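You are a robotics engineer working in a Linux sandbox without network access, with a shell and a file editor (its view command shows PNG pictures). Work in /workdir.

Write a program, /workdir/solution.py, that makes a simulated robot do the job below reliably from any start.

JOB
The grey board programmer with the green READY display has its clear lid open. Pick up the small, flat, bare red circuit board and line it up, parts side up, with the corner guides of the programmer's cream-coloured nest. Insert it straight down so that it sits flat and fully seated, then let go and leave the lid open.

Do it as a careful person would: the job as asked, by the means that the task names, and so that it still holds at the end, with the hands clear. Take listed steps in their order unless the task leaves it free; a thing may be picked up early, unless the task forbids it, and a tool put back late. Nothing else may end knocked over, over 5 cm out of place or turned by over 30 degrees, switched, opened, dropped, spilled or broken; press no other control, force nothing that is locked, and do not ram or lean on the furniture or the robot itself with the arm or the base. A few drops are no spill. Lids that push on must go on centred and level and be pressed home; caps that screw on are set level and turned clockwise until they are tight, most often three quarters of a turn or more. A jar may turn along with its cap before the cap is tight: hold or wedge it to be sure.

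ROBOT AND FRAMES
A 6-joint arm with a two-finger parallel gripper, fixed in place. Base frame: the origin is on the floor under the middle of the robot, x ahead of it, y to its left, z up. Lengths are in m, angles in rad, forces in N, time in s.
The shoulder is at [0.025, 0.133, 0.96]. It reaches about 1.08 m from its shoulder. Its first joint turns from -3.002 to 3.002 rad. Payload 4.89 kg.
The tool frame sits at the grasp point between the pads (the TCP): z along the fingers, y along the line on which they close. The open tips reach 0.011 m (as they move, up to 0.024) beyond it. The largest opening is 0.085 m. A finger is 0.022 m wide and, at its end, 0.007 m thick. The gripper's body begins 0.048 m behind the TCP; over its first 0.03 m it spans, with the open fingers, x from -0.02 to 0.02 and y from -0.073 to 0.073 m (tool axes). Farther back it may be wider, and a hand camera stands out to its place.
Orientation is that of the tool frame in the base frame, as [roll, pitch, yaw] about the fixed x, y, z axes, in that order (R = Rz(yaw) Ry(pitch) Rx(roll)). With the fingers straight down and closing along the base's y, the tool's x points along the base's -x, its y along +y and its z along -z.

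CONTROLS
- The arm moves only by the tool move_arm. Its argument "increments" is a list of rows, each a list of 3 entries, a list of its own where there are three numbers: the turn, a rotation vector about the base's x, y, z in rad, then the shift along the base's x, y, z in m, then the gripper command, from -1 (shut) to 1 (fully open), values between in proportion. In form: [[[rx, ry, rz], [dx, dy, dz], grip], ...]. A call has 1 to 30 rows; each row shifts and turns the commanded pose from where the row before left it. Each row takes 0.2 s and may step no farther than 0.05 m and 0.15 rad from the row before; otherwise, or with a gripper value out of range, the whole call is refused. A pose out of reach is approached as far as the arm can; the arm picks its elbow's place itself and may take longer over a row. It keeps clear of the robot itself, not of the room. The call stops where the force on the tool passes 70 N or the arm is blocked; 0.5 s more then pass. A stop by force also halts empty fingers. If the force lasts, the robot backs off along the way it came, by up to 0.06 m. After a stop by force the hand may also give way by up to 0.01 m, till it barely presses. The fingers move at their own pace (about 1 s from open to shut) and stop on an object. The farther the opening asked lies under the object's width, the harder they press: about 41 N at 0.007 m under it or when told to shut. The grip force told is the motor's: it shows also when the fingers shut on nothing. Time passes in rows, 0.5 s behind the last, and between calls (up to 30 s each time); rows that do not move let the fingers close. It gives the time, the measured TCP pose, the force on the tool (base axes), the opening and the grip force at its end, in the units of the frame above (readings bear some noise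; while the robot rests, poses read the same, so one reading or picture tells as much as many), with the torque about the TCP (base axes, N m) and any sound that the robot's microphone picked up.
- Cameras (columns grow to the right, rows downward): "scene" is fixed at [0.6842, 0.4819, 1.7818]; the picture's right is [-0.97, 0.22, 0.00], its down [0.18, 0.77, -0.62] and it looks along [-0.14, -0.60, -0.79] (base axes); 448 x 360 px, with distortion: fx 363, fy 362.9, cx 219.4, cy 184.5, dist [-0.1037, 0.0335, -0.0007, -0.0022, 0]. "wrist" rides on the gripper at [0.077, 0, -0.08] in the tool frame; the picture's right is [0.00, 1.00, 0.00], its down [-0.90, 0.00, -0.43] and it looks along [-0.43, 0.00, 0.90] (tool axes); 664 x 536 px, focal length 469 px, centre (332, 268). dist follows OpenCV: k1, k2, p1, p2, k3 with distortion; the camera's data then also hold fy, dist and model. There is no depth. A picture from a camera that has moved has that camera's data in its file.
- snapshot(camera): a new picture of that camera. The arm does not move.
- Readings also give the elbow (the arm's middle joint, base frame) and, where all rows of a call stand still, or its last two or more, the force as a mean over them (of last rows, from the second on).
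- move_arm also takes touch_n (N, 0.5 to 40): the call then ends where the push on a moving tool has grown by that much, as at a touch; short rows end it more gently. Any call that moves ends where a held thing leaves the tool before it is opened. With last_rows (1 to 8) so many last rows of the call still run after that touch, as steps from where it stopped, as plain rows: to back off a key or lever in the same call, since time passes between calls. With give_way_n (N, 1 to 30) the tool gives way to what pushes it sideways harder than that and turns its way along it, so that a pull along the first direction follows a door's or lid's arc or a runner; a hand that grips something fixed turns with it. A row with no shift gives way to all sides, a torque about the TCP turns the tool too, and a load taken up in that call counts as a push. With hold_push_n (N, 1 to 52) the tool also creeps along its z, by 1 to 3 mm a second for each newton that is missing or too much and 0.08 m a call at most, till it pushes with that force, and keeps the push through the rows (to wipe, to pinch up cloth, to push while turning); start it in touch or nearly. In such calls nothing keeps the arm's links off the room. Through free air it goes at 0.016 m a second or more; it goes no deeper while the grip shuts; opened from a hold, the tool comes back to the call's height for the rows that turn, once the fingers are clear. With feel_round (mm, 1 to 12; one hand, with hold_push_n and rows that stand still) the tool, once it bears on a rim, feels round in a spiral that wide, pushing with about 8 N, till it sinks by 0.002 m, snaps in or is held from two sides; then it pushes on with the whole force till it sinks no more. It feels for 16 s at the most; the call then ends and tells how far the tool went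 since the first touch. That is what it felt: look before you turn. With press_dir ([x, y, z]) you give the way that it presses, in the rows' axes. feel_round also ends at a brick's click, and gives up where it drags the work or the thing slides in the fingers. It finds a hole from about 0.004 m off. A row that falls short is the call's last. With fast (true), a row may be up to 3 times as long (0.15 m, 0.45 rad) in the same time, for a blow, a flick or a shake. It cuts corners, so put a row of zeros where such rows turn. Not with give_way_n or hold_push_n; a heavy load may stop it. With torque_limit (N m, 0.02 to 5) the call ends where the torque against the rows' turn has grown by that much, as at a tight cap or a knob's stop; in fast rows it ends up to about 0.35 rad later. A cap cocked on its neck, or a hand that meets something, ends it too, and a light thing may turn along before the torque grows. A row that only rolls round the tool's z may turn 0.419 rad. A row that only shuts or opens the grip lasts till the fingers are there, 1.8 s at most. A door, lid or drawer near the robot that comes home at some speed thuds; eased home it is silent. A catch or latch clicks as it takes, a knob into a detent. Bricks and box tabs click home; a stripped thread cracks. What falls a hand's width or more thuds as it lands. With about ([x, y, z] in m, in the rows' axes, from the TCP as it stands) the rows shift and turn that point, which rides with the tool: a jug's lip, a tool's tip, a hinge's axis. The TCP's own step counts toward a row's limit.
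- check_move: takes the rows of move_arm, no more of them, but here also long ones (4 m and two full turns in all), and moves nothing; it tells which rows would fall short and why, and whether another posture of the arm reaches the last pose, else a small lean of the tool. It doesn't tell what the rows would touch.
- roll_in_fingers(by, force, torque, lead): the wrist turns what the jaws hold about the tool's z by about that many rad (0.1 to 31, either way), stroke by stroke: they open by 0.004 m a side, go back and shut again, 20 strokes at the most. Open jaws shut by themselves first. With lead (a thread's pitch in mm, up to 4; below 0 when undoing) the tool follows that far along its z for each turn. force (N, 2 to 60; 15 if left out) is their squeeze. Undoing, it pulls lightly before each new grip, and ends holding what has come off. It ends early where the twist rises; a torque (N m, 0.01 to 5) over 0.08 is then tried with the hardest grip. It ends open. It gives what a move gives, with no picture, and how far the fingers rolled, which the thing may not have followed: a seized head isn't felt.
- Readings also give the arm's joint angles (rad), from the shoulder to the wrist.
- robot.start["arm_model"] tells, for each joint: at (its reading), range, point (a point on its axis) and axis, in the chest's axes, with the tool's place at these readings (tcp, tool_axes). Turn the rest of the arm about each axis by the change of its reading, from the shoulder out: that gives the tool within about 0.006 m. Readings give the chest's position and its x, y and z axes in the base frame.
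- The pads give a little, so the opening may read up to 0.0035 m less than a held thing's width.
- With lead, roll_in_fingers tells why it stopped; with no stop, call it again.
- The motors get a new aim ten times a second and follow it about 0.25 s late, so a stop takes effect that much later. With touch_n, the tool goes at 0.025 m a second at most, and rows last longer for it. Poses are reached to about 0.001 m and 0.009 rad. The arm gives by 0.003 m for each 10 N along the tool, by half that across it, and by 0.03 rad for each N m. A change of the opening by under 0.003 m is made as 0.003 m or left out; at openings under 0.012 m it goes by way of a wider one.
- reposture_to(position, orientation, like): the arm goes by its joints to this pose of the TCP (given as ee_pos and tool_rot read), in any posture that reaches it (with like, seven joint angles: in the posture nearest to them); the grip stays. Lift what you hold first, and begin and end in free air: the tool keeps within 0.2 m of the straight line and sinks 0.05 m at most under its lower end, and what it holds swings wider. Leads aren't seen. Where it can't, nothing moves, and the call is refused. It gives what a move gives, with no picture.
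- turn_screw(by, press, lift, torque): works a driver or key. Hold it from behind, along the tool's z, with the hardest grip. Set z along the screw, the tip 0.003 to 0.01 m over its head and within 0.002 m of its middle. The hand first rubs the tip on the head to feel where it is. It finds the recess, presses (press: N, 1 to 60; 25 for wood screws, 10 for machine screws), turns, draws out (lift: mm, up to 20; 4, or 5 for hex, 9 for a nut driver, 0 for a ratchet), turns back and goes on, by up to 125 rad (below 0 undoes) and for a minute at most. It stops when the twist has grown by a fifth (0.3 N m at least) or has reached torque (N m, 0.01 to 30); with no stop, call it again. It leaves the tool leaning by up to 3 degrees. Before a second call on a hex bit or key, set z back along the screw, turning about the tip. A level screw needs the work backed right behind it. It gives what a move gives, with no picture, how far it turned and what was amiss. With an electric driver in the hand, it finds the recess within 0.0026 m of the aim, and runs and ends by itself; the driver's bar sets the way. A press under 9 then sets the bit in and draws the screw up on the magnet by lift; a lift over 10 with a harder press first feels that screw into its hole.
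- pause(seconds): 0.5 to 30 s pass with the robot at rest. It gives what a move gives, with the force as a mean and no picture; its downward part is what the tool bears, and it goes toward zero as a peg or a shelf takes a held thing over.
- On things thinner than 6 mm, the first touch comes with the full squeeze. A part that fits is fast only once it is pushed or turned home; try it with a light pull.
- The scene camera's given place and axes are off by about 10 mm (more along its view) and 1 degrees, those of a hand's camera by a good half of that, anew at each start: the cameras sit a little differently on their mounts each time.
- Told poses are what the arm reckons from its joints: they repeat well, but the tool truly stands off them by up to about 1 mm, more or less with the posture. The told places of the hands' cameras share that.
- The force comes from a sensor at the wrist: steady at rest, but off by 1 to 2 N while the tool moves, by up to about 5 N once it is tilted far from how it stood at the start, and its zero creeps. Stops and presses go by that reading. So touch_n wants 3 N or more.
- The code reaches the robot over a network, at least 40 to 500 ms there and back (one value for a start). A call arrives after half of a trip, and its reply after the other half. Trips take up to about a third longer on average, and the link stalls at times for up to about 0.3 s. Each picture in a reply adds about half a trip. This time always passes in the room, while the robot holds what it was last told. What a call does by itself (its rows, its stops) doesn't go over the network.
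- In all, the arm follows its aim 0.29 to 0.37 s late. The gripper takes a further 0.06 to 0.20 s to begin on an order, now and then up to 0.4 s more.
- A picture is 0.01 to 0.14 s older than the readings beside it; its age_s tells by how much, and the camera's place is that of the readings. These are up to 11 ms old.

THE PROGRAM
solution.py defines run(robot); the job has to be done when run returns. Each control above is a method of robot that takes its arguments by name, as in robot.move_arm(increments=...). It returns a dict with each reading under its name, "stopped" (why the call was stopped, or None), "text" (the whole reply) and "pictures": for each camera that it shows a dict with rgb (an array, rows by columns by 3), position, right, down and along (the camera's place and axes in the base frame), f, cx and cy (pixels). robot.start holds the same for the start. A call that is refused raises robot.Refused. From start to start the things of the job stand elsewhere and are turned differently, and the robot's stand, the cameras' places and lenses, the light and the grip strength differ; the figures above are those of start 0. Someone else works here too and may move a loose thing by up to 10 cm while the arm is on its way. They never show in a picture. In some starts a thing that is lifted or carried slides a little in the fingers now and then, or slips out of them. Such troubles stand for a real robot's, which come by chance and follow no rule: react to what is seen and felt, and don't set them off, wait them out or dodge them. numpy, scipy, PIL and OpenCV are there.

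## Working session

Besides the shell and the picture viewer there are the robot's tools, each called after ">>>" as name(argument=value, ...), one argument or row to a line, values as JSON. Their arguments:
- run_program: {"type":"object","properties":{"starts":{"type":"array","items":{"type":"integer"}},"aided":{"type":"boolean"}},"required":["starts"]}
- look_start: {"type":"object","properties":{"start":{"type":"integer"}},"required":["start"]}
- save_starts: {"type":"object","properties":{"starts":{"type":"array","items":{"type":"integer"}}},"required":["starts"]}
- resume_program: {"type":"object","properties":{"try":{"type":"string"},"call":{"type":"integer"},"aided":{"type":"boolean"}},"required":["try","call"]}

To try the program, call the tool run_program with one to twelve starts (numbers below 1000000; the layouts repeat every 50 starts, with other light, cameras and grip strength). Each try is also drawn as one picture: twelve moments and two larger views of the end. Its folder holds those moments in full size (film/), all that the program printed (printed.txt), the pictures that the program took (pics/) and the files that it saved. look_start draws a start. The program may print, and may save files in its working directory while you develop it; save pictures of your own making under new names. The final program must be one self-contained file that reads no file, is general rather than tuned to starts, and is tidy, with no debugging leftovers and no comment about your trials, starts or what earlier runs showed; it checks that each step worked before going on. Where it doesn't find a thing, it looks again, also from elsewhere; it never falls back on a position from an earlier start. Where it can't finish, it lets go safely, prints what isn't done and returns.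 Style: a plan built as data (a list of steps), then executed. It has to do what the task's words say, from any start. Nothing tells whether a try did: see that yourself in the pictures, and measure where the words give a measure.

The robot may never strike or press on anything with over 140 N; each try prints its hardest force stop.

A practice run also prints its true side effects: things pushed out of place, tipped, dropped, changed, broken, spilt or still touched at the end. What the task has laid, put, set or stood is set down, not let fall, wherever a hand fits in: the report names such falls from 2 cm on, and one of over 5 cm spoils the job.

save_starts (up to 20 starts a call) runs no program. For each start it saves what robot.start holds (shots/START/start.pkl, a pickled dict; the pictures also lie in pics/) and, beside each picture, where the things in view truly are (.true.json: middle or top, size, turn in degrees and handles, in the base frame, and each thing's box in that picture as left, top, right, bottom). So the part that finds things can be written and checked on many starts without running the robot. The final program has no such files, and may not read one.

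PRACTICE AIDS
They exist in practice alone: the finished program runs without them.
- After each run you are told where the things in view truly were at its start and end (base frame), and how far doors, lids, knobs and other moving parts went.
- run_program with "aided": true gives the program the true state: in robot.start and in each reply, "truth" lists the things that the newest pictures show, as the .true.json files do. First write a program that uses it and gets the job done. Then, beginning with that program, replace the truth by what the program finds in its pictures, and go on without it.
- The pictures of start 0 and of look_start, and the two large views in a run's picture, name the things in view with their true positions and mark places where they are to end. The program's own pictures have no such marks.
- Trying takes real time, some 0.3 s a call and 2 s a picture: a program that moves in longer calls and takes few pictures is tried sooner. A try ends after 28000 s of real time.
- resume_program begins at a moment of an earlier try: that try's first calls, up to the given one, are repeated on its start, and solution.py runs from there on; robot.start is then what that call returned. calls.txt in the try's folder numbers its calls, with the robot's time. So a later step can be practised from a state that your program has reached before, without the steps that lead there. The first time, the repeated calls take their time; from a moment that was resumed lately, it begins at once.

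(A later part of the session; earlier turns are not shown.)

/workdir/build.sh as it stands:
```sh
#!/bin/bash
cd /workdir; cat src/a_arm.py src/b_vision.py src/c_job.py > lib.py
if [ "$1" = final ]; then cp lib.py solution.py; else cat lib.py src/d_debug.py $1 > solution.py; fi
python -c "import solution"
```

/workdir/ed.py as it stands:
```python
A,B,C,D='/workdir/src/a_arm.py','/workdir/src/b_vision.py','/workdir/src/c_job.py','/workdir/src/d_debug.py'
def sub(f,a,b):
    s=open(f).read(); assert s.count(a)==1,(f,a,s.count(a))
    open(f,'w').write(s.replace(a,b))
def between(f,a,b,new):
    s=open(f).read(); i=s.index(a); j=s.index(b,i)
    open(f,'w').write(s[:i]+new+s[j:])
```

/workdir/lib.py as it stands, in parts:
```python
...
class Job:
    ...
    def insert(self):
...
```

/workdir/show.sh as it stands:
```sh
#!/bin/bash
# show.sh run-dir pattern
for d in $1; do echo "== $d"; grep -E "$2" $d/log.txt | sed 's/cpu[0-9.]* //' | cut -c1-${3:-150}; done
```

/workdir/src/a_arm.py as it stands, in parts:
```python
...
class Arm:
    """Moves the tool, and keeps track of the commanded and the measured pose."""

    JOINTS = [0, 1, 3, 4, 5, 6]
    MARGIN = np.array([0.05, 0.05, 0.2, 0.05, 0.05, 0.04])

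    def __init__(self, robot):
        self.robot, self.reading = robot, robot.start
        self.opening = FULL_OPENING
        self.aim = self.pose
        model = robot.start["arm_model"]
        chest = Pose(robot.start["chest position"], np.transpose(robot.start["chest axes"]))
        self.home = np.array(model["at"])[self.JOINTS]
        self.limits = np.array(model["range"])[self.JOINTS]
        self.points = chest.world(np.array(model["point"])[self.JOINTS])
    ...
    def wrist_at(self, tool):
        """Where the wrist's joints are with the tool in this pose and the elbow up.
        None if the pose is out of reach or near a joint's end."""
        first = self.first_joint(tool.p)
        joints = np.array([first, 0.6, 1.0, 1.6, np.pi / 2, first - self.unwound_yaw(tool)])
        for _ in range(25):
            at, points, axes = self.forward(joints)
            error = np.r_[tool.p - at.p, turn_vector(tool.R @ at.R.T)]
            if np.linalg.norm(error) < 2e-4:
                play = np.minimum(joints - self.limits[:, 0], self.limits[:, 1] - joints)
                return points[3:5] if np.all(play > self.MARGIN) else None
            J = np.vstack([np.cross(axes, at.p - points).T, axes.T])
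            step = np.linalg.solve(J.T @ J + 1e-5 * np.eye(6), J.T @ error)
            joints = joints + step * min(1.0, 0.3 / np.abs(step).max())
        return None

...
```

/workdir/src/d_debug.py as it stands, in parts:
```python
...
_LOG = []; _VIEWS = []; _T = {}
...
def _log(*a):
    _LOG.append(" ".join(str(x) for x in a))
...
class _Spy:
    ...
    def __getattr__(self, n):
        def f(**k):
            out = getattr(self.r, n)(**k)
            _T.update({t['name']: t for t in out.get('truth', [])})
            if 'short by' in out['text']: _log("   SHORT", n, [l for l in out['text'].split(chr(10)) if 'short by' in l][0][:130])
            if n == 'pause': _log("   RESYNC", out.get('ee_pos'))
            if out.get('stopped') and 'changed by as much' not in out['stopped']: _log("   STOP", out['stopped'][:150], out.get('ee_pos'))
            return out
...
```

```bash
cd /workdir && ./show.sh "runs/017_start7 runs/017_start9" "DROP|STOP|FAILED|find_board|choose_|RESYNC|SHORT|check_seated|lay_down" 140; ./show.sh "runs/017_start5 runs/017_start11" "RESYNC|SHORT|choose_|check_seated" 140
```

```text
== runs/017_start7
36s find_board up [-235.8   75.3  -39.3] r[-0.3  0.  56.4] nest [ 747.6 -299.4] 
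36s choose_pinch q/slide/lean (0, 0, 0.0, 0) way 3
   STOP stopped in row 8: the held thing left the tool; the commanded pose is now the measured one [0.7488, -0.1945, 0.9699]
67s find_board DOWN [-103.4  -29.4  -38.8] r[  -7.4    0.6 -176.3] nest [ 747.6 -299.4] 
67s choose_pinch q/slide/lean turning 0 way 3
88s check_grip_fits FAILED the board is parts down, so it is laid down to be turned over | tool [ 718.  -171.7  937. ] w 0.0509
   SHORT check_move would fall short: row 10, 11, 12 (row 10: the arm would meet the robot's body; short by 0.015 m and 0.332 rad; no clear 
   SHORT check_move would fall short: row 10, 11, 12 (row 10: the arm would meet the robot's body; short by 0.015 m and 0.332 rad; no clear 
   SHORT check_move would fall short: row 10, 11, 12 (row 10: the arm would meet the robot's body; short by 0.015 m and 0.332 rad; no clear 
   SHORT check_move would fall short: row 10, 11, 12 (row 10: the arm would meet the robot's body; short by 0.014 m and 0.314 rad; no clear 
   SHORT check_move would fall short: row 10, 11, 12, 13 (row 10: the arm would meet the robot's body; short by 0.004 m and 0.262 rad; no cl
   SHORT check_move would fall short: row 10, 11, 12, 13 (row 10: the arm would meet the robot's body; short by 0.004 m and 0.262 rad; no cl
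   SHORT check_move would fall short: row 10, 11, 12, 13 (row 10: the arm would meet the robot's body; short by 0.004 m and 0.262 rad; no cl
   SHORT check_move would fall short: row 10, 11, 12, 13 (row 10: the arm would meet the robot's body; short by 0.004 m and 0.244 rad; no cl
   SHORT check_move would fall short: row 10, 11, 12, 13 (row 10: the arm would meet the robot's body; short by 0.016 m and 0.349 rad; no cl
   SHORT check_move would fall short: row 10, 11, 12, 13 (row 10: the arm would meet the robot's body; short by 0.016 m and 0.349 rad; no cl
   SHORT check_move would fall short: row 10, 11, 12, 13 (row 10: the arm would meet the robot's body; short by 0.017 m and 0.367 rad; no cl
   SHORT check_move would fall short: row 10, 11, 12, 13 (row 10: the arm would meet the robot's body; short by 0.017 m and 0.367 rad; no cl
   SHORT check_move would fall short: row 12, 13, 14 (row 12: the arm would meet the robot's body; short by 0.101 m and 0.0 rad; no clear po
   SHORT check_move would fall short: row 12, 13, 14 (row 12: the arm would meet the robot's body; short by 0.105 m and 0.0 rad; no clear po
   SHORT check_move would fall short: row 12, 13, 14 (row 12: the arm would meet the robot's body; short by 0.118 m and 0.0 rad; no clear po
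   SHORT check_move would fall short: row 10, 11, 12 (row 10: the arm would meet the robot's body; short by 0.013 m and 0.262 rad; no clear 
   SHORT check_move would fall short: row 10, 11, 12 (row 10: the arm would meet the robot's body; short by 0.013 m and 0.262 rad; no clear 
   SHORT check_move would fall short: row 10, 11, 12 (row 10: the arm would meet the robot's body; short by 0.013 m and 0.262 rad; no clear 
   SHORT check_move would fall short: row 10, 11, 12 (row 10: the arm would meet the robot's body; short by 0.012 m and 0.244 rad; no clear 
   SHORT check_move would fall short: row 10, 11, 12, 13 (row 10: the arm would meet the robot's body; short by 0.004 m and 0.262 rad; no cl
   SHORT check_move would fall short: row 10, 11, 12, 13 (row 10: the arm would meet the robot's body; short by 0.004 m and 0.262 rad; no cl
   SHORT check_move would fall short: row 10, 11, 12, 13 (row 10: the arm would meet the robot's body; short by 0.004 m and 0.262 rad; no cl
   SHORT check_move would fall short: row 10, 11, 12, 13 (row 10: the arm would meet the robot's body; short by 0.004 m and 0.244 rad; no cl
   SHORT check_move would fall short: row 10, 11, 12, 13 (row 10: the arm would meet the robot's body; short by 0.016 m and 0.349 rad; no cl
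   SHORT check_move would fall short: row 10, 11, 12, 13 (row 10: the arm would meet the robot's body; short by 0.016 m and 0.349 rad; no cl
   SHORT check_move would fall short: row 10, 11, 12, 13 (row 10: the arm would meet the robot's body; short by 0.017 m and 0.367 rad; no cl
   SHORT check_move would fall short: row 10, 11, 12, 13 (row 10: the arm would meet the robot's body; short by 0.017 m and 0.367 rad; no cl
   SHORT check_move would fall short: row 12, 13, 14 (row 12: the arm would meet the robot's body; short by 0.126 m and 0.0 rad; no clear po
   SHORT check_move would fall short: row 12, 13, 14 (row 12: the arm would meet the robot's body; short by 0.129 m and 0.0 rad; no clear po
   SHORT check_move would fall short: row 12, 13, 14 (row 12: the arm would meet the robot's body; short by 0.144 m and 0.0 rad; no clear po
88s choose_spot [  -0. -175.  -42.] r[  0.   0. -30.] tool tilt 70 way 3
   STOP stopped in row 4: the held thing left the tool; the commanded pose is now the measured one [0.7179, -0.1722, 1.0039]
102s lay_down FAILED stopped in row 4: the held thing left the tool | tool [ 717.9 -172.2 1003.9] w 0.0432
132s find_board DOWN [-112.1  -33.   -39.1] r[  -6.8   -0.9 -173.9] nest [ 747.6 -299.4] 
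132s choose_pinch q/slide/lean turning 0 way 3
153s check_grip_fits FAILED the board is parts down, so it is laid down to be turned over | tool [ 712.3 -164.6  936.4] w 0.0509
   SHORT check_move would fall short: row 10, 11, 12 (row 10: the arm would meet the robot's body; short by 0.014 m and 0.297 rad; no clear 
   SHORT check_move would fall short: row 10, 11, 12 (row 10: the arm would meet the robot's body; short by 0.014 m and 0.297 rad; no clear 
   SHORT check_move would fall short: row 10, 11, 12 (row 10: the arm would meet the robot's body; short by 0.014 m and 0.314 rad; no clear 
   SHORT check_move would fall short: row 10, 11, 12 (row 10: the arm would meet the robot's body; short by 0.014 m and 0.297 rad; no clear 
   SHORT check_move would fall short: row 10, 11, 12, 13 (row 10: the arm would meet the robot's body; short by 0.004 m and 0.262 rad; no cl
   SHORT check_move would fall short: row 10, 11, 12, 13 (row 10: the arm would meet the robot's body; short by 0.004 m and 0.262 rad; no cl
   SHORT check_move would fall short: row 10, 11, 12, 13 (row 10: the arm would meet the robot's body; short by 0.004 m and 0.262 rad; no cl
   SHORT check_move would fall short: row 10, 11, 12, 13 (row 10: the arm would meet the robot's body; short by 0.003 m and 0.244 rad; no cl
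   SHORT check_move would fall short: row 10, 11, 12, 13 (row 10: the arm would meet the robot's body; short by 0.015 m and 0.314 rad; no cl
   SHORT check_move would fall short: row 10, 11, 12, 13 (row 10: the arm would meet the robot's body; short by 0.015 m and 0.314 rad; no cl
   SHORT check_move would fall short: row 10, 11, 12, 13 (row 10: the arm would meet the robot's body; short by 0.015 m and 0.314 rad; no cl
   SHORT check_move would fall short: row 10, 11, 12, 13 (row 10: the arm would meet the robot's body; short by 0.016 m and 0.332 rad; no cl
   SHORT check_move would fall short: row 12, 13, 14 (row 12: the arm would meet the robot's body; short by 0.087 m and 0.0 rad; no clear po
   SHORT check_move would fall short: row 12, 13, 14 (row 12: the arm would meet the robot's body; short by 0.09 m and 0.0 rad; no clear pos
   SHORT check_move would fall short: row 12, 13, 14 (row 12: the arm would meet the robot's body; short by 0.104 m and 0.0 rad; no clear po
   SHORT check_move would fall short: row 10, 11, 12 (row 10: the arm would meet the robot's body; short by 0.013 m and 0.279 rad; no clear 
   SHORT check_move would fall short: row 10, 11, 12 (row 10: the arm would meet the robot's body; short by 0.013 m and 0.279 rad; no clear 
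   SHORT check_move would fall short: row 10, 11, 12 (row 10: the arm would meet the robot's body; short by 0.013 m and 0.279 rad; no clear 
   SHORT check_move would fall short: row 10, 11, 12 (row 10: the arm would meet the robot's body; short by 0.012 m and 0.262 rad; no clear 
   SHORT check_move would fall short: row 10, 11, 12, 13 (row 10: the arm would meet the robot's body; short by 0.004 m and 0.262 rad; no cl
   SHORT check_move would fall short: row 10, 11, 12, 13 (row 10: the arm would meet the robot's body; short by 0.004 m and 0.262 rad; no cl
   SHORT check_move would fall short: row 10, 11, 12, 13 (row 10: the arm would meet the robot's body; short by 0.004 m and 0.262 rad; no cl
   SHORT check_move would fall short: row 10, 11, 12, 13 (row 10: the arm would meet the robot's body; short by 0.003 m and 0.244 rad; no cl
   SHORT check_move would fall short: row 10, 11, 12, 13 (row 10: the arm would meet the robot's body; short by 0.015 m and 0.314 rad; no cl
   SHORT check_move would fall short: row 10, 11, 12, 13 (row 10: the arm would meet the robot's body; short by 0.015 m and 0.314 rad; no cl
   SHORT check_move would fall short: row 10, 11, 12, 13 (row 10: the arm would meet the robot's body; short by 0.015 m and 0.314 rad; no cl
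   SHORT check_move would fall short: row 10, 11, 12, 13 (row 10: the arm would meet the robot's body; short by 0.016 m and 0.332 rad; no cl
   SHORT check_move would fall short: row 12, 13, 14 (row 12: the arm would meet the robot's body; short by 0.112 m and 0.0 rad; no clear po
   SHORT check_move would fall short: row 12, 13, 14 (row 12: the arm would meet the robot's body; short by 0.115 m and 0.0 rad; no clear po
   SHORT check_move would fall short: row 12, 13, 14 (row 12: the arm would meet the robot's body; short by 0.13 m and 0.0 rad; no clear pos
   SHORT check_move would fall short: row 10, 11, 12 (row 10: the arm would meet the robot's body; short by 0.011 m and 0.297 rad; no clear 
   SHORT check_move would fall short: row 10, 11, 12 (row 10: the arm would meet the robot's body; short by 0.011 m and 0.297 rad; no clear 
   SHORT check_move would fall short: row 10, 11, 12 (row 10: the arm would meet the robot's body; short by 0.011 m and 0.297 rad; no clear 
   SHORT check_move would fall short: row 10, 11, 12 (row 10: the arm would meet the robot's body; short by 0.011 m and 0.297 rad; no clear 
   SHORT check_move would fall short: row 10, 11, 12, 13 (row 10: the arm would meet the robot's body; short by 0.004 m and 0.262 rad; no cl
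   SHORT check_move would fall short: row 10, 11, 12, 13 (row 10: the arm would meet the robot's body; short by 0.004 m and 0.262 rad; no cl
   SHORT check_move would fall short: row 10, 11, 12, 13 (row 10: the arm would meet the robot's body; short by 0.004 m and 0.262 rad; no cl
   SHORT check_move would fall short: row 10, 11, 12, 13 (row 10: the arm would meet the robot's body; short by 0.003 m and 0.244 rad; no cl
   SHORT check_move would fall short: row 10, 11, 12, 13 (row 10: the arm would meet the robot's body; short by 0.015 m and 0.314 rad; no cl
   SHORT check_move would fall short: row 10, 11, 12, 13 (row 10: the arm would meet the robot's body; short by 0.015 m and 0.314 rad; no cl
   SHORT check_move would fall short: row 10, 11, 12, 13 (row 10: the arm would meet the robot's body; short by 0.015 m and 0.314 rad; no cl
   SHORT check_move would fall short: row 10, 11, 12, 13 (row 10: the arm would meet the robot's body; short by 0.016 m and 0.332 rad; no cl
   SHORT check_move would fall short: row 12, 13, 14 (row 12: the arm would meet the robot's body; short by 0.093 m and 0.0 rad; no clear po
   SHORT check_move would fall short: row 12, 13, 14 (row 12: the arm would meet the robot's body; short by 0.097 m and 0.0 rad; no clear po
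   SHORT check_move would fall short: row 12, 13, 14 (row 12: the arm would meet the robot's body; short by 0.111 m and 0.0 rad; no clear po
153s choose_spot [  -0. -175.  -42.] r[  0.   0. -30.] tool tilt 70 way 3
190s lay_down 
197s find_board up [ -22.5 -163.7  -42. ] r[ -0.   -0.  -30.3] nest [ 747.6 -299.4] 
197s choose_pinch q/slide/lean (0, 0, 0.0, 0) way 3
201s follow_board FAILED the board isn't where it was | tool [ 580.6 -278.1  972.4] w 0.0768
201s pinch_board FAILED the board isn't where it was | tool [ 580.6 -278.1  972.4] w 0.0768
   RESYNC [0.5456, -0.2598, 1.0666]
213s find_board up [-104.9 -206.9  -41.9] r[ -0.1  -0.1 -58.5] nest [ 747.6 -299.4] 
213s choose_pinch q/slide/lean (0, 0, 0.0, 0) way 3
   STOP stopped in row 3: the held thing left the tool; the commanded pose is now the measured one [0.5405, -0.1947, 0.9706]
240s find_board up [-104.8 -207.1  -41.8] r[ -0.4   0.1 -58.1] nest [ 747.6 -299.4] 
240s choose_pinch q/slide/lean (0, 0, 0.0, 0) way 3
281s check_seated [ 0.  -0.1  0.1] r[-0.1  0.3  0.2]
== runs/017_start9
34s find_board up [-204.8   69.4  -39.8] r[   0.    -0.1 -135. ] nest [ 798.3 -249.8] 
34s choose_pinch q/slide/lean (0, 0, 0.0, 0) way 3
DROP at u=-57
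74s find_board DOWN [-109.9    8.7  -38. ] r[ -4.6   6.7 168.5] nest [ 798.3 -249.8] 
74s choose_pinch q/slide/lean turning 0 way 3
95s check_grip_fits FAILED the board is parts down, so it is laid down to be turned over | tool [ 811.5 -116.8  934.8] w 0.0508
   SHORT check_move would fall short: row 10, 11, 12 (row 10: the arm would meet the robot's body; short by 0.014 m and 0.244 rad; no clear 
   SHORT check_move would fall short: row 10, 11, 12 (row 10: the arm would meet the robot's body; short by 0.014 m and 0.244 rad; no clear 
   SHORT check_move would fall short: row 10, 11, 12 (row 10: the arm would meet the robot's body; short by 0.014 m and 0.244 rad; no clear 
   SHORT check_move would fall short: row 10, 11, 12 (row 10: the arm would meet the robot's body; short by 0.012 m and 0.209 rad; no clear 
   SHORT check_move would fall short: row 10, 11, 12, 13 (row 10: the arm would meet the robot's body; short by 0.002 m and 0.087 rad; no cl
   SHORT check_move would fall short: row 10, 11, 12, 13 (row 10: the arm would meet the robot's body; short by 0.002 m and 0.087 rad; no cl
   SHORT check_move would fall short: row 10, 11, 12, 13 (row 10: the arm would meet the robot's body; short by 0.002 m and 0.087 rad; no cl
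   SHORT check_move would fall short: row 10, 11, 12, 13 (row 10: the arm would meet the robot's body; short by 0.001 m and 0.052 rad; no cl
   SHORT check_move would fall short: row 10, 11, 12, 13 (row 10: the arm would meet the robot's body; short by 0.015 m and 0.262 rad; no cl
   SHORT check_move would fall short: row 10, 11, 12, 13 (row 10: the arm would meet the robot's body; short by 0.015 m and 0.262 rad; no cl
   SHORT check_move would fall short: row 10, 11, 12, 13 (row 10: the arm would meet the robot's body; short by 0.015 m and 0.244 rad; no cl
   SHORT check_move would fall short: row 10, 11, 12, 13 (row 10: the arm would meet the robot's body; short by 0.014 m and 0.244 rad; no cl
   SHORT check_move would fall short: row 11, 12, 13 (row 11: the arm would meet the robot's body; short by 0.149 m and 0.0 rad; no clear po
   SHORT check_move would fall short: row 11, 12, 13 (row 11: the arm would meet the robot's body; short by 0.152 m and 0.0 rad; no clear po
   SHORT check_move would fall short: row 11, 12, 13 (row 11: the arm would meet the robot's body; short by 0.167 m and 0.0 rad; no clear po
< truncated lines 124-246 >
... check_move would fall short: row 10, 11, 12, 13 (row 10: the arm would meet the robot's body; short by 0.002 m and 0.087 rad; no cl
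   SHORT check_move would fall short: row 10, 11, 12, 13 (row 10: the arm would meet the robot's body; short by 0.002 m and 0.087 rad; no cl
   SHORT check_move would fall short: row 10, 11, 12, 13 (row 10: the arm would meet the robot's body; short by 0.002 m and 0.07 rad; no cle
   SHORT check_move would fall short: row 10, 11, 12, 13 (row 10: the arm would meet the robot's body; short by 0.014 m and 0.244 rad; no cl
   SHORT check_move would fall short: row 10, 11, 12, 13 (row 10: the arm would meet the robot's body; short by 0.014 m and 0.244 rad; no cl
   SHORT check_move would fall short: row 10, 11, 12, 13 (row 10: the arm would meet the robot's body; short by 0.014 m and 0.244 rad; no cl
   SHORT check_move would fall short: row 11, 12, 13, 14 (row 11: the arm would meet the robot's body; short by 0.042 m and 0.0 rad; no clea
   SHORT check_move would fall short: row 11, 12, 13, 14 (row 11: the arm would meet the robot's body; short by 0.045 m and 0.0 rad; no clea
94s choose_spot [-100. -150.  -42.] r[  0.   0. 180.] tool tilt 70 way 3
138s choose_pinch q/slide/lean (0, 0, 0.0, 0) way 3
170s choose_pinch q/slide/lean turning 0 way 3
   SHORT check_move would fall short: row 10, 11, 12 (row 10: the arm would meet the robot's body; short by 0.012 m and 0.262 rad; no clear 
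   SHORT check_move would fall short: row 10, 11, 12 (row 10: the arm would meet the robot's body; short by 0.012 m and 0.262 rad; no clear 
   SHORT check_move would fall short: row 10, 11, 12 (row 10: the arm would meet the robot's body; short by 0.012 m and 0.262 rad; no clear 
   SHORT check_move would fall short: row 10, 11, 12 (row 10: the arm would meet the robot's body; short by 0.011 m and 0.244 rad; no clear 
   SHORT check_move would fall short: row 10, 11, 12, 13 (row 10: the arm would meet the robot's body; short by 0.003 m and 0.14 rad; no cle
   SHORT check_move would fall short: row 10, 11, 12, 13 (row 10: the arm would meet the robot's body; short by 0.003 m and 0.122 rad; no cl
   SHORT check_move would fall short: row 10, 11, 12, 13 (row 10: the arm would meet the robot's body; short by 0.003 m and 0.122 rad; no cl
   SHORT check_move would fall short: row 10, 11, 12, 13 (row 10: the arm would meet the robot's body; short by 0.002 m and 0.105 rad; no cl
   SHORT check_move would fall short: row 10, 11, 12, 13 (row 10: the arm would meet the robot's body; short by 0.016 m and 0.279 rad; no cl
   SHORT check_move would fall short: row 10, 11, 12, 13 (row 10: the arm would meet the robot's body; short by 0.016 m and 0.279 rad; no cl
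   SHORT check_move would fall short: row 10, 11, 12, 13 (row 10: the arm would meet the robot's body; short by 0.016 m and 0.279 rad; no cl
   SHORT check_move would fall short: row 10, 11, 12, 13 (row 10: the arm would meet the robot's body; short by 0.015 m and 0.262 rad; no cl
   SHORT check_move would fall short: row 11, 12, 13 (row 11: the arm would meet the robot's body; short by 0.161 m and 0.0 rad; no clear po
   SHORT check_move would fall short: row 11, 12, 13 (row 11: the arm would meet the robot's body; short by 0.164 m and 0.0 rad; no clear po
   SHORT check_move would fall short: row 11, 12, 13 (row 11: the arm would meet the robot's body; short by 0.177 m and 0.0 rad; no clear po
   SHORT check_move would fall short: row 10, 11, 12 (row 10: the arm would meet the robot's body; short by 0.015 m and 0.279 rad; no clear 
   SHORT check_move would fall short: row 10, 11, 12 (row 10: the arm would meet the robot's body; short by 0.015 m and 0.279 rad; no clear 
   SHORT check_move would fall short: row 10, 11, 12 (row 10: the arm would meet the robot's body; short by 0.015 m and 0.279 rad; no clear 
   SHORT check_move would fall short: row 10, 11, 12 (row 10: the arm would meet the robot's body; short by 0.014 m and 0.244 rad; no clear 
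   SHORT check_move would fall short: row 10, 11, 12, 13 (row 10: the arm would meet the robot's body; short by 0.003 m and 0.14 rad; no cle
   SHORT check_move would fall short: row 10, 11, 12, 13 (row 10: the arm would meet the robot's body; short by 0.003 m and 0.122 rad; no cl
   SHORT check_move would fall short: row 10, 11, 12, 13 (row 10: the arm would meet the robot's body; short by 0.003 m and 0.122 rad; no cl
   SHORT check_move would fall short: row 10, 11, 12, 13 (row 10: the arm would meet the robot's body; short by 0.002 m and 0.105 rad; no cl
   SHORT check_move would fall short: row 10, 11, 12, 13 (row 10: the arm would meet the robot's body; short by 0.016 m and 0.279 rad; no cl
   SHORT check_move would fall short: row 10, 11, 12, 13 (row 10: the arm would meet the robot's body; short by 0.016 m and 0.279 rad; no cl
   SHORT check_move would fall short: row 10, 11, 12, 13 (row 10: the arm would meet the robot's body; short by 0.016 m and 0.279 rad; no cl
   SHORT check_move would fall short: row 10, 11, 12, 13 (row 10: the arm would meet the robot's body; short by 0.015 m and 0.262 rad; no cl
   SHORT check_move would fall short: row 11, 12, 13 (row 11: the arm would meet the robot's body; short by 0.156 m and 0.0 rad; no clear po
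   SHORT check_move would fall short: row 11, 12, 13 (row 11: the arm would meet the robot's body; short by 0.159 m and 0.0 rad; no clear po
   SHORT check_move would fall short: row 11, 12, 13 (row 11: the arm would meet the robot's body; short by 0.173 m and 0.0 rad; no clear po
   SHORT check_move would fall short: row 10, 11, 12 (row 10: the arm would meet the robot's body; short by 0.011 m and 0.209 rad; no clear 
   SHORT check_move would fall short: row 10, 11, 12 (row 10: the arm would meet the robot's body; short by 0.011 m and 0.209 rad; no clear 
   SHORT check_move would fall short: row 10, 11, 12 (row 10: the arm would meet the robot's body; short by 0.011 m and 0.209 rad; no clear 
   SHORT check_move would fall short: row 10, 11, 12 (row 10: the arm would meet the robot's body; short by 0.01 m and 0.175 rad; no clear p
   SHORT check_move would fall short: row 10, 11, 12, 13 (row 10: the arm would meet the robot's body; short by 0.003 m and 0.14 rad; no cle
   SHORT check_move would fall short: row 10, 11, 12, 13 (row 10: the arm would meet the robot's body; short by 0.003 m and 0.122 rad; no cl
   SHORT check_move would fall short: row 10, 11, 12, 13 (row 10: the arm would meet the robot's body; short by 0.003 m and 0.122 rad; no cl
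   SHORT check_move would fall short: row 10, 11, 12, 13 (row 10: the arm would meet the robot's body; short by 0.002 m and 0.105 rad; no cl
   SHORT check_move would fall short: row 10, 11, 12, 13 (row 10: the arm would meet the robot's body; short by 0.016 m and 0.279 rad; no cl
   SHORT check_move would fall short: row 10, 11, 12, 13 (row 10: the arm would meet the robot's body; short by 0.016 m and 0.279 rad; no cl
   SHORT check_move would fall short: row 10, 11, 12, 13 (row 10: the arm would meet the robot's body; short by 0.016 m and 0.279 rad; no cl
   SHORT check_move would fall short: row 10, 11, 12, 13 (row 10: the arm would meet the robot's body; short by 0.015 m and 0.262 rad; no cl
   SHORT check_move would fall short: row 11, 12, 13, 14 (row 11: the arm would meet the robot's body; short by 0.02 m and 0.0 rad; no clear
   SHORT check_move would fall short: row 11, 12, 13, 14 (row 11: the arm would meet the robot's body; short by 0.023 m and 0.0 rad; no clea
   SHORT check_move would fall short: row 11, 12, 13, 14 (row 11: the arm would meet the robot's body; short by 0.036 m and 0.0 rad; no clea
   SHORT check_move would fall short: row 10, 11, 12 (row 10: the arm would meet the robot's body; short by 0.007 m and 0.122 rad; no clear 
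   SHORT check_move would fall short: row 10, 11, 12 (row 10: the arm would meet the robot's body; short by 0.006 m and 0.105 rad; no clear 
   SHORT check_move would fall short: row 10, 11, 12 (row 10: the arm would meet the robot's body; short by 0.006 m and 0.105 rad; no clear 
   SHORT check_move would fall short: row 10, 11, 12 (row 10: the arm would meet the robot's body; short by 0.005 m and 0.087 rad; no clear 
   SHORT check_move would fall short: row 10, 11, 12, 13 (row 10: the arm would meet the robot's body; short by 0.003 m and 0.14 rad; no cle
   SHORT check_move would fall short: row 10, 11, 12, 13 (row 10: the arm would meet the robot's body; short by 0.003 m and 0.122 rad; no cl
   SHORT check_move would fall short: row 10, 11, 12, 13 (row 10: the arm would meet the robot's body; short by 0.003 m and 0.122 rad; no cl
   SHORT check_move would fall short: row 10, 11, 12, 13 (row 10: the arm would meet the robot's body; short by 0.002 m and 0.105 rad; no cl
   SHORT check_move would fall short: row 10, 11, 12, 13 (row 10: the arm would meet the robot's body; short by 0.016 m and 0.279 rad; no cl
   SHORT check_move would fall short: row 10, 11, 12, 13 (row 10: the arm would meet the robot's body; short by 0.016 m and 0.279 rad; no cl
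   SHORT check_move would fall short: row 10, 11, 12, 13 (row 10: the arm would meet the robot's body; short by 0.016 m and 0.279 rad; no cl
   SHORT check_move would fall short: row 10, 11, 12, 13 (row 10: the arm would meet the robot's body; short by 0.015 m and 0.262 rad; no cl
   SHORT check_move would fall short: row 11, 12, 13, 14 (row 11: the arm would meet the robot's body; short by 0.032 m and 0.0 rad; no clea
   SHORT check_move would fall short: row 11, 12, 13, 14 (row 11: the arm would meet the robot's body; short by 0.035 m and 0.0 rad; no clea
   SHORT check_move would fall short: row 11, 12, 13, 14 (row 11: the arm would meet the robot's body; short by 0.049 m and 0.0 rad; no clea
   SHORT check_move would fall short: row 10, 11, 12 (row 10: the arm would meet the robot's body; short by 0.01 m and 0.209 rad; no clear p
   SHORT check_move would fall short: row 10, 11, 12 (row 10: the arm would meet the robot's body; short by 0.01 m and 0.209 rad; no clear p
   SHORT check_move would fall short: row 10, 11, 12 (row 10: the arm would meet the robot's body; short by 0.009 m and 0.192 rad; no clear 
   SHORT check_move would fall short: row 10, 11, 12 (row 10: the arm would meet the robot's body; short by 0.008 m and 0.175 rad; no clear 
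   SHORT check_move would fall short: row 10, 11, 12, 13 (row 10: the arm would meet the robot's body; short by 0.003 m and 0.14 rad; no cle
   SHORT check_move would fall short: row 10, 11, 12, 13 (row 10: the arm would meet the robot's body; short by 0.003 m and 0.122 rad; no cl
   SHORT check_move would fall short: row 10, 11, 12, 13 (row 10: the arm would meet the robot's body; short by 0.003 m and 0.122 rad; no cl
   SHORT check_move would fall short: row 10, 11, 12, 13 (row 10: the arm would meet the robot's body; short by 0.002 m and 0.105 rad; no cl
   SHORT check_move would fall short: row 10, 11, 12, 13 (row 10: the arm would meet the robot's body; short by 0.016 m and 0.279 rad; no cl
   SHORT check_move would fall short: row 10, 11, 12, 13 (row 10: the arm would meet the robot's body; short by 0.016 m and 0.279 rad; no cl
   SHORT check_move would fall short: row 10, 11, 12, 13 (row 10: the arm would meet the robot's body; short by 0.016 m and 0.279 rad; no cl
   SHORT check_move would fall short: row 10, 11, 12, 13 (row 10: the arm would meet the robot's body; short by 0.015 m and 0.262 rad; no cl
   SHORT check_move would fall short: row 11, 12, 13, 14 (row 11: the arm would meet the robot's body; short by 0.024 m and 0.0 rad; no clea
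   SHORT check_move would fall short: row 11, 12, 13, 14 (row 11: the arm would meet the robot's body; short by 0.028 m and 0.0 rad; no clea
   SHORT check_move would fall short: row 11, 12, 13, 14 (row 11: the arm would meet the robot's body; short by 0.04 m and 0.0 rad; no clear
193s choose_spot [  -0. -175.  -42.] r[  0.   0. -30.] tool tilt 71 way 3
248s choose_pinch q/slide/lean (2, 0, 0.0, 0) way 3
264s choose_spot [ -50. -175.  -42.] r[0. 0. 0.] tool tilt 0 way 3
290s choose_pinch q/slide/lean (0, 0, 0.0, 0) way 3
333s check_seated [-0.1  0.1 -0.3] r[-0.3 -0.1  0. ]
== runs/017_start11
38s choose_pinch q/slide/lean (0, 6, -0.42, 0) way 3
62s choose_spot [-100. -150.  -42.] r[0. 0. 0.] tool tilt 24 way 3
87s choose_pinch q/slide/lean (0, 0, 0.0, 0) way 3
125s choose_pinch q/slide/lean turning 0 way 3
   SHORT check_move would fall short: row 9, 10, 11 (row 9: the arm would meet the robot's body; short by 0.019 m and 0.279 rad; no clear po
   SHORT check_move would fall short: row 9, 10, 11 (row 9: the arm would meet the robot's body; short by 0.019 m and 0.279 rad; no clear po
   SHORT check_move would fall short: row 9, 10, 11 (row 9: the arm would meet the robot's body; short by 0.019 m and 0.279 rad; no clear po
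   SHORT check_move would fall short: row 9, 10, 11 (row 9: the arm would meet the robot's body; short by 0.018 m and 0.262 rad; no clear po
   SHORT check_move would fall short: row 10, 11, 12 (row 10: the arm would meet the robot's body; short by 0.109 m and 0.0 rad; no clear po
   SHORT check_move would fall short: row 10, 11, 12 (row 10: the arm would meet the robot's body; short by 0.109 m and 0.0 rad; no clear po
   SHORT check_move would fall short: row 10, 11, 12 (row 10: the arm would meet the robot's body; short by 0.106 m and 0.0 rad; no clear po
   SHORT check_move would fall short: row 10, 11, 12 (row 10: the arm would meet the robot's body; short by 0.099 m and 0.0 rad; no clear po
   SHORT check_move would fall short: row 9, 10, 11, 12 (row 9: the arm would meet the robot's body; short by 0.008 m and 0.122 rad; no clea
   SHORT check_move would fall short: row 9, 10, 11, 12 (row 9: the arm would meet the robot's body; short by 0.008 m and 0.122 rad; no clea
   SHORT check_move would fall short: row 9, 10, 11, 12 (row 9: the arm would meet the robot's body; short by 0.008 m and 0.122 rad; no clea
   SHORT check_move would fall short: row 9, 10, 11, 12 (row 9: the arm would meet the robot's body; short by 0.006 m and 0.087 rad; no clea
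   SHORT check_move would fall short: row 9, 10, 11, 12 (row 9: the arm would meet the robot's body; short by 0.012 m and 0.105 rad; no clea
   SHORT check_move would fall short: row 9, 10, 11, 12 (row 9: the arm would meet the robot's body; short by 0.013 m and 0.105 rad; no clea
   SHORT check_move would fall short: row 9, 10, 11, 12 (row 9: the arm would meet the robot's body; short by 0.016 m and 0.122 rad; no clea
148s choose_spot [-100. -150.  -42.] r[  0.   0. 180.] tool tilt 70 way 3
178s choose_pinch q/slide/lean (0, 0, 0.0, 0) way 3
215s choose_pinch q/slide/lean turning 0 way 3
238s choose_spot [-150. -175.  -42.] r[  0.   0. 180.] tool tilt 70 way 3
263s choose_pinch q/slide/lean (0, 0, 0.0, 0) way 3
309s check_seated [-0.2  0.1 -0.3] r[-0.4 -0.6 -0. ]
```

```bash
cd /workdir && python - <<'E'
import sys; sys.path.insert(0,'/workdir')
from ed import *
sub(A,'''    MARGIN = np.array([0.05, 0.05, 0.2, 0.05, 0.05, 0.04])
''','''    MARGIN = np.array([0.05, 0.05, 0.2, 0.05, 0.05, 0.04])
    MOST_WRIST_BEND = 2.55  # beyond it the hand comes near the forearm
''')
sub(A,'''return points[3:5] if np.all(play > self.MARGIN) else None''','''return points[3:5] if np.all(play > self.MARGIN) and joints[4] < self.MOST_WRIST_BEND else None''')
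sub(D,"""if 'short by' in out['text']: _log(""","""if 'short by' in out['text'] and 'SHORT' not in _LOG[-1]: _log(""")
E
./build.sh
```

```text
(no output)
```

>>> run_program(
  starts=[65,69,72,74,77,79,52,54],
)

```text
start 65: the program ran to its end; ended at 110 s after 92 calls; force stops 0; side effects: none; picture: runs/018_start65/film.png
truly, at the start (base frame, m): circuit board middle [0.967, 0.03, 0.906], turned -103.0 degrees; programmer's nest top [0.797, -0.2, 0.942], turned -90.0 degrees
truly, at the end (base frame, m): circuit board middle [0.797, -0.2, 0.945], turned -90.0 degrees; programmer's nest top [0.797, -0.2, 0.942], turned -90.0 degrees
truly, parts that move: programmer lid turns from 0 (shut) to 105 (open) degrees: 105 at the start, 105 to 105 on the way, 105 at the end; hand pump plunger slides from 0 (shut) to 35 (open) mm: -0 at the start, -0 to -0 on the way, -0 at the end; red vent tap turns from 0 (shut) to 90 (open) degrees: 90 at the start, 90 to 90 on the way, 90 at the end; flash button slides from 0 (shut) to 2 (open) mm: -0 at the start, -0 to -0 on the way, -0 at the end; ribbed union nut turns from 0 (shut) to 360 (open) degrees: -0 at the start, -0 to -0 on the way, -0 at the end; board test button slides from 0 (shut) to 0 (open) mm: -0 at the start, -0 to -0 on the way, -0 at the end
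check the grip: this grip doesn't fit the nest, so the board is laid down for a new one
The board is seated in the nest and the lid is open.

start 69: the program ran to its end; ended at 134 s after 104 calls; force stops 0; side effects: none; picture: runs/018_start69/film.png
truly, at the start (base frame, m): circuit board middle [0.972, 0.024, 0.906], turned 66.0 degrees; programmer's nest top [0.797, -0.2, 0.942], turned -90.0 degrees
truly, at the end (base frame, m): circuit board middle [0.797, -0.2, 0.945], turned -90.0 degrees; programmer's nest top [0.797, -0.2, 0.942], turned -90.0 degrees
truly, parts that move: programmer lid turns from 0 (shut) to 105 (open) degrees: 105 at the start, 105 to 105 on the way, 105 at the end; hand pump plunger slides from 0 (shut) to 35 (open) mm: -0 at the start, -0 to -0 on the way, -0 at the end; flash button slides from 0 (shut) to 2 (open) mm: -0 at the start, -0 to -0 on the way, -0 at the end; red vent tap turns from 0 (shut) to 90 (open) degrees: 90 at the start, 90 to 90 on the way, 90 at the end; ribbed union nut turns from 0 (shut) to 360 (open) degrees: -0 at the start, -0 to -0 on the way, -0 at the end; board test button slides from 0 (shut) to 0 (open) mm: -0 at the start, -0 to -0 on the way, -0 at the end
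pinch the board: the board isn't where it was
check the grip: this grip doesn't fit the nest, so the board is laid down for a new one
The board is seated in the nest and the lid is open.

start 72: the program ran to its end; ended at 57 s after 41 calls; force stops 0; side effects: none; picture: runs/018_start72/film.png
truly, at the start (base frame, m): circuit board middle [1.011, 0.034, 0.906], turned 175.0 degrees; programmer's nest top [0.697, -0.35, 0.942], turned -90.0 degrees; printed meter cover middle [0.715, 0.373, 0.928], turned 2.0 degrees; probe lead plug middle [0.72, 0.121, 0.905], turned 76.0 degrees; brass check valve middle [0.755, 0.3, 0.925], turned 95.0 degrees; white probe lead middle [0.746, 0.135, 0.905]
truly, at the end (base frame, m): circuit board middle [1.109, 0.038, 0.906], turned 169.0 degrees; programmer's nest top [0.697, -0.35, 0.942], turned -90.0 degrees; ribbed union nut middle [0.92, 0.044, 0.922], turned to -0.0 degrees (shut 0.0, open 360.0); grey printed turbine body middle [1.051, -0.072, 0.921], turned -91.0 degrees; machined brass turbine body middle [0.876, 0.032, 0.921], turned 0.0 degrees; black sensor lead middle [0.889, 0.099, 0.91]; white temperature probe middle [0.903, 0.14, 0.914], turned -2.0 degrees; white pressure sensor middle [0.853, 0.001, 0.922], turned 0.0 degrees; four-core sensor lead middle [0.868, -0.045, 0.908]; grey union nut middle [0.932, 0.179, 0.918], turned to 0.0 degrees (shut 0.0, open 360.0); brass pressure sensor middle [0.87, 0.152, 0.915], turned -2.0 degrees; grey sensor manifold middle [0.889, 0.177, 0.918], turned -2.0 degrees; cutting mat middle [0.898, 0.248, 0.901], turned -90.0 degrees; display module middle [0.975, 0.295, 0.928], turned -47.0 degrees; white probe lead middle [0.746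, 0.135, 0.905]; flow meter middle [0.838, 0.266, 0.932], turned 61.0 degrees
truly, parts that move: programmer lid turns from 0 (shut) to 105 (open) degrees: 105 at the start, 105 to 105 on the way, 105 at the end; hand pump plunger slides from 0 (shut) to 35 (open) mm: -0 at the start, -0 to -0 on the way, -0 at the end; red vent tap turns from 0 (shut) to 90 (open) degrees: 90 at the start, 90 to 90 on the way, 90 at the end; flash button slides from 0 (shut) to 2 (open) mm: -0 at the start, -0 to -0 on the way, -0 at the end; ribbed union nut turns from 0 (shut) to 360 (open) degrees: -0 at the start, -0 to -0 on the way, -0 at the end; grey union nut turns from 0 (shut) to 360 (open) degrees: 0 at the start, 0 to 0 on the way, 0 at the end; meter power button slides from 0 (shut) to 1 (open) mm: -0 at the start, -0 to -0 on the way, -0 at the end; board test button slides from 0 (shut) to 0 (open) mm: -0 at the start, -0 to -0 on the way, -0 at the end
pinch the board: the board isn't where it was
find the board: there is no free way for the hand
empty the hand: the arm can't reach its aim
find the board: there is no free way for the hand
find the board: there is no free way for the hand
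find the board: there is no free way for the hand
find the board: there is no free way for the hand
find the board: there is no free way for the hand
find the board: there is no free way for the hand
find the board: there is no free way for the hand
find the board: there is no free way for the hand
find the board: there is no free way for the hand
find the board: there is no free way for the hand
find the board: there is no free way for the hand
find the board: there is no free way for the hand
find the board: there is no free way for the hand
find the board: there is no free way for the hand
find the board: there is no free way for the hand
find the board: there is no free way for the hand
find the board: there is no free way for the hand
find the board: there is no free way for the hand
find the board: there is no free way for the hand
find the board: there is no free way for the hand
find the board: there is no free way for the hand
find the board: there is no free way for the hand
find the board: there is no free way for the hand
find the board: there is no free way for the hand
find the board: there is no free way for the hand
find the board: there is no free way for the hand
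find the board: there is no free way for the hand
find the board: there is no free way for the hand
find the board: there is no free way for the hand
Not done: find the board, pinch the board, check the grip, carry the board over the nest, line it up with the guides, insert it, let go, check that it is seated, withdraw the hand

start 74: the program ran to its end; ended at 156 s after 126 calls; force stops 0; side effects: none; picture: runs/018_start74/film.png
truly, at the start (base frame, m): circuit board middle [1.007, -0.009, 0.906], turned 48.0 degrees; programmer's nest top [0.697, -0.45, 0.942], turned -90.0 degrees; printed meter cover middle [0.715, 0.273, 0.928], turned 2.0 degrees
truly, at the end (base frame, m): circuit board middle [0.697, -0.45, 0.945], turned -90.0 degrees; programmer's nest top [0.697, -0.45, 0.942], turned -90.0 degrees; printed meter cover middle [0.715, 0.273, 0.928], turned 2.0 degrees
truly, parts that move: programmer lid turns from 0 (shut) to 105 (open) degrees: 105 at the start, 105 to 105 on the way, 105 at the end; hand pump plunger slides from 0 (shut) to 35 (open) mm: -0 at the start, -0 to -0 on the way, -0 at the end; red vent tap turns from 0 (shut) to 90 (open) degrees: 90 at the start, 90 to 90 on the way, 90 at the end; flash button slides from 0 (shut) to 2 (open) mm: -0 at the start, -0 to -0 on the way, -0 at the end; ribbed union nut turns from 0 (shut) to 360 (open) degrees: 0 at the start, 0 to 0 on the way, 0 at the end; grey union nut turns from 0 (shut) to 360 (open) degrees: 0 at the start, 0 to 0 on the way, 0 at the end; meter power button slides from 0 (shut) to 1 (open) mm: -0 at the start, -0 to -0 on the way, -0 at the end; board test button slides from 0 (shut) to 0 (open) mm: -0 at the start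, -0 to -0 on the way, -0 at the end
check the grip: this grip doesn't fit the nest, so the board is laid down for a new one
pinch the board: the board isn't where it was
carry the board over the nest: stopped in row 2: the held thing left the tool
The board is seated in the nest and the lid is open.

start 77: the program ran to its end; ended at 115 s after 52 calls; force stops 0; side effects: none; picture: runs/018_start77/film.png
truly, at the start (base frame, m): circuit board middle [1.086, 0.022, 0.906], turned 174.0 degrees; programmer's nest top [0.847, -0.2, 0.942], turned -90.0 degrees
truly, at the end (base frame, m): circuit board middle [1.086, 0.023, 0.906], turned 174.0 degrees; programmer's nest top [0.847, -0.2, 0.942], turned -90.0 degrees; board test button middle [1.114, 0.02, 0.911], slid to -0.0 (shut 0.0, open 0.0); four-core sensor lead middle [1.018, 0.105, 0.908]; grey printed turbine body middle [1.201, 0.078, 0.921], turned -91.0 degrees; four-pin plug middle [0.967, 0.102, 0.905], turned 20.0 degrees; ribbed union nut middle [1.07, 0.194, 0.922], turned to -0.0 degrees (shut 0.0, open 360.0); machined brass turbine body middle [1.026, 0.182, 0.921], turned 0.0 degrees; programmer lid middle [0.92, -0.2, 1.008], turned to 105.0 degrees (shut 0.0, open 105.0); display lens middle [0.83, 0.02, 0.904], turned -90.0 degrees; thread cap middle [1.135, -0.22, 0.905], turned -90.0 degrees; thread cap middle [1.147, -0.26, 0.905], turned -90.0 degrees; antistatic tray middle [1.03, -0.265, 0.906], turned -90.0 degrees; grey union nut middle [1.081, 0.33, 0.918], turned to 0.0 degrees (shut 0.0, open 360.0); grey sensor manifold middle [1.039, 0.327, 0.918], turned -2.0 degrees; display lens middle [1.231, -0.247, 0.901], turned -84.0 degrees
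truly, parts that move: programmer lid turns from 0 (shut) to 105 (open) degrees: 105 at the start, 105 to 105 on the way, 105 at the end; flash button slides from 0 (shut) to 2 (open) mm: -0 at the start, -0 to -0 on the way, -0 at the end; hand pump plunger slides from 0 (shut) to 35 (open) mm: -0 at the start, -0 to -0 on the way, -0 at the end; red vent tap turns from 0 (shut) to 90 (open) degrees: 90 at the start, 90 to 90 on the way, 90 at the end; ribbed union nut turns from 0 (shut) to 360 (open) degrees: -0 at the start, -0 to -0 on the way, -0 at the end; board test button slides from 0 (shut) to 0 (open) mm: -0 at the start, -0 to -0 on the way, -0 at the end; grey union nut turns from 0 (shut) to 360 (open) degrees: 0 at the start, 0 to 0 on the way, 0 at the end
check the grip: this grip doesn't fit the nest, so the board is laid down for a new one
empty the hand: there is no place to lay the board down
empty the hand: there is no place to lay the board down
empty the hand: there is no place to lay the board down
empty the hand: there is no place to lay the board down
empty the hand: the arm can't reach its aim
find the board: there is no free way for the hand
empty the hand: the arm can't reach its aim
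empty the hand: the arm can't reach its aim
empty the hand: the arm can't reach its aim
empty the hand: the arm can't reach its aim
empty the hand: the arm can't reach its aim
find the board: there is no free way for the hand
find the board: there is no free way for the hand
find the board: there is no free way for the hand
find the board: there is no free way for the hand
find the board: there is no free way for the hand
find the board: there is no free way for the hand
find the board: there is no free way for the hand
find the board: there is no free way for the hand
find the board: there is no free way for the hand
find the board: there is no free way for the hand
find the board: there is no free way for the hand
find the board: there is no free way for the hand
find the board: there is no free way for the hand
find the board: there is no free way for the hand
find the board: there is no free way for the hand
find the board: there is no free way for the hand
find the board: there is no free way for the hand
find the board: there is no free way for the hand
find the board: there is no free way for the hand
find the board: there is no free way for the hand
find the board: there is no free way for the hand
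find the board: there is no free way for the hand
find the board: there is no free way for the hand
find the board: there is no free way for the hand
find the board: there is no free way for the hand
find the board: there is no free way for the hand
find the board: there is no free way for the hand
find the board: there is no free way for the hand
find the board: there is no free way for the hand
Not done: find the board, pinch the board, check the grip, carry the board over the nest, line it up with the guides, insert it, let go, check that it is seated, withdraw the hand

start 79: the program ran to its end; ended at 131 s after 93 calls; force stops 0; side effects: none; picture: runs/018_start79/film.png
truly, at the start (base frame, m): circuit board middle [1.004, -0.04, 0.906], turned 153.0 degrees; programmer's nest top [0.797, -0.25, 0.942], turned -90.0 degrees; display lens middle [0.78, -0.03, 0.904], turned -90.0 degrees; flash button middle [0.727, -0.293, 0.943], slid to -0.0 (shut 0.0, open 0.002); board programmer middle [0.785, -0.25, 0.927], turned -90.0 degrees; programmer lid middle [0.87, -0.25, 1.008], turned to 105.0 degrees (shut 0.0, open 105.0)
truly, at the end (base frame, m): circuit board middle [0.797, -0.25, 0.945], turned -90.0 degrees; programmer's nest top [0.797, -0.25, 0.942], turned -90.0 degrees; display lens middle [0.78, -0.03, 0.904], turned -90.0 degrees; flash button middle [0.727, -0.293, 0.943], slid to -0.0 (shut 0.0, open 0.002); board programmer middle [0.785, -0.25, 0.927], turned -90.0 degrees; programmer lid middle [0.87, -0.25, 1.008], turned to 105.0 degrees (shut 0.0, open 105.0)
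truly, parts that move: flash button slides from 0 (shut) to 2 (open) mm: -0 at the start, -0 to -0 on the way, -0 at the end; programmer lid turns from 0 (shut) to 105 (open) degrees: 105 at the start, 105 to 105 on the way, 105 at the end; hand pump plunger slides from 0 (shut) to 35 (open) mm: -0 at the start, -0 to -0 on the way, -0 at the end; red vent tap turns from 0 (shut) to 90 (open) degrees: 90 at the start, 90 to 90 on the way, 90 at the end; ribbed union nut turns from 0 (shut) to 360 (open) degrees: -0 at the start, -0 to -0 on the way, -0 at the end; board test button slides from 0 (shut) to 0 (open) mm: -0 at the start, -0 to -0 on the way, -0 at the end
check the grip: this grip doesn't fit the nest, so the board is laid down for a new one
empty the hand: stopped in row 9: the held thing left the tool
The board is seated in the nest and the lid is open.

start 52: the program ran to its end; ended at 77 s after 70 calls; force stops 0; side effects: none; picture: runs/018_start52/film.png
truly, at the start (base frame, m): circuit board middle [0.849, -0.104, 0.906], turned -63.0 degrees; programmer's nest top [0.797, -0.3, 0.942], turned -90.0 degrees
truly, at the end (base frame, m): circuit board middle [0.797, -0.3, 0.945], turned -90.0 degrees; programmer's nest top [0.797, -0.3, 0.942], turned -90.0 degrees
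truly, parts that move: programmer lid turns from 0 (shut) to 105 (open) degrees: 105 at the start, 105 to 105 on the way, 105 at the end; flash button slides from 0 (shut) to 2 (open) mm: -0 at the start, -0 to -0 on the way, -0 at the end; hand pump plunger slides from 0 (shut) to 35 (open) mm: -0 at the start, -0 to -0 on the way, -0 at the end; red vent tap turns from 0 (shut) to 90 (open) degrees: 90 at the start, 90 to 90 on the way, 90 at the end; ribbed union nut turns from 0 (shut) to 360 (open) degrees: -0 at the start, -0 to -0 on the way, -0 at the end; board test button slides from 0 (shut) to 0 (open) mm: -0 at the start, -0 to -0 on the way, -0 at the end
The board is seated in the nest and the lid is open.

start 54: the program ran to its end; ended at 110 s after 87 calls; force stops 0; side effects: none; picture: runs/018_start54/film.png
truly, at the start (base frame, m): circuit board middle [0.839, 0.106, 0.906], turned 179.0 degrees; programmer's nest top [0.797, -0.2, 0.942], turned -90.0 degrees; display lens middle [0.78, 0.02, 0.904], turned -90.0 degrees
truly, at the end (base frame, m): circuit board middle [0.797, -0.2, 0.945], turned -90.0 degrees; programmer's nest top [0.797, -0.2, 0.942], turned -90.0 degrees; display lens middle [0.78, 0.02, 0.904], turned -90.0 degrees
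truly, parts that move: programmer lid turns from 0 (shut) to 105 (open) degrees: 105 at the start, 105 to 105 on the way, 105 at the end; flash button slides from 0 (shut) to 2 (open) mm: -0 at the start, -0 to -0 on the way, -0 at the end; hand pump plunger slides from 0 (shut) to 35 (open) mm: -0 at the start, -0 to -0 on the way, -0 at the end; red vent tap turns from 0 (shut) to 90 (open) degrees: 90 at the start, 90 to 90 on the way, 90 at the end; ribbed union nut turns from 0 (shut) to 360 (open) degrees: -0 at the start, -0 to -0 on the way, -0 at the end; meter power button slides from 0 (shut) to 1 (open) mm: -0 at the start, -0 to -0 on the way, -0 at the end; board test button slides from 0 (shut) to 0 (open) mm: -0 at the start, -0 to -0 on the way, -0 at the end
carry the board over the nest: stopped in row 10: the held thing left the tool
The board is seated in the nest and the lid is open.
```

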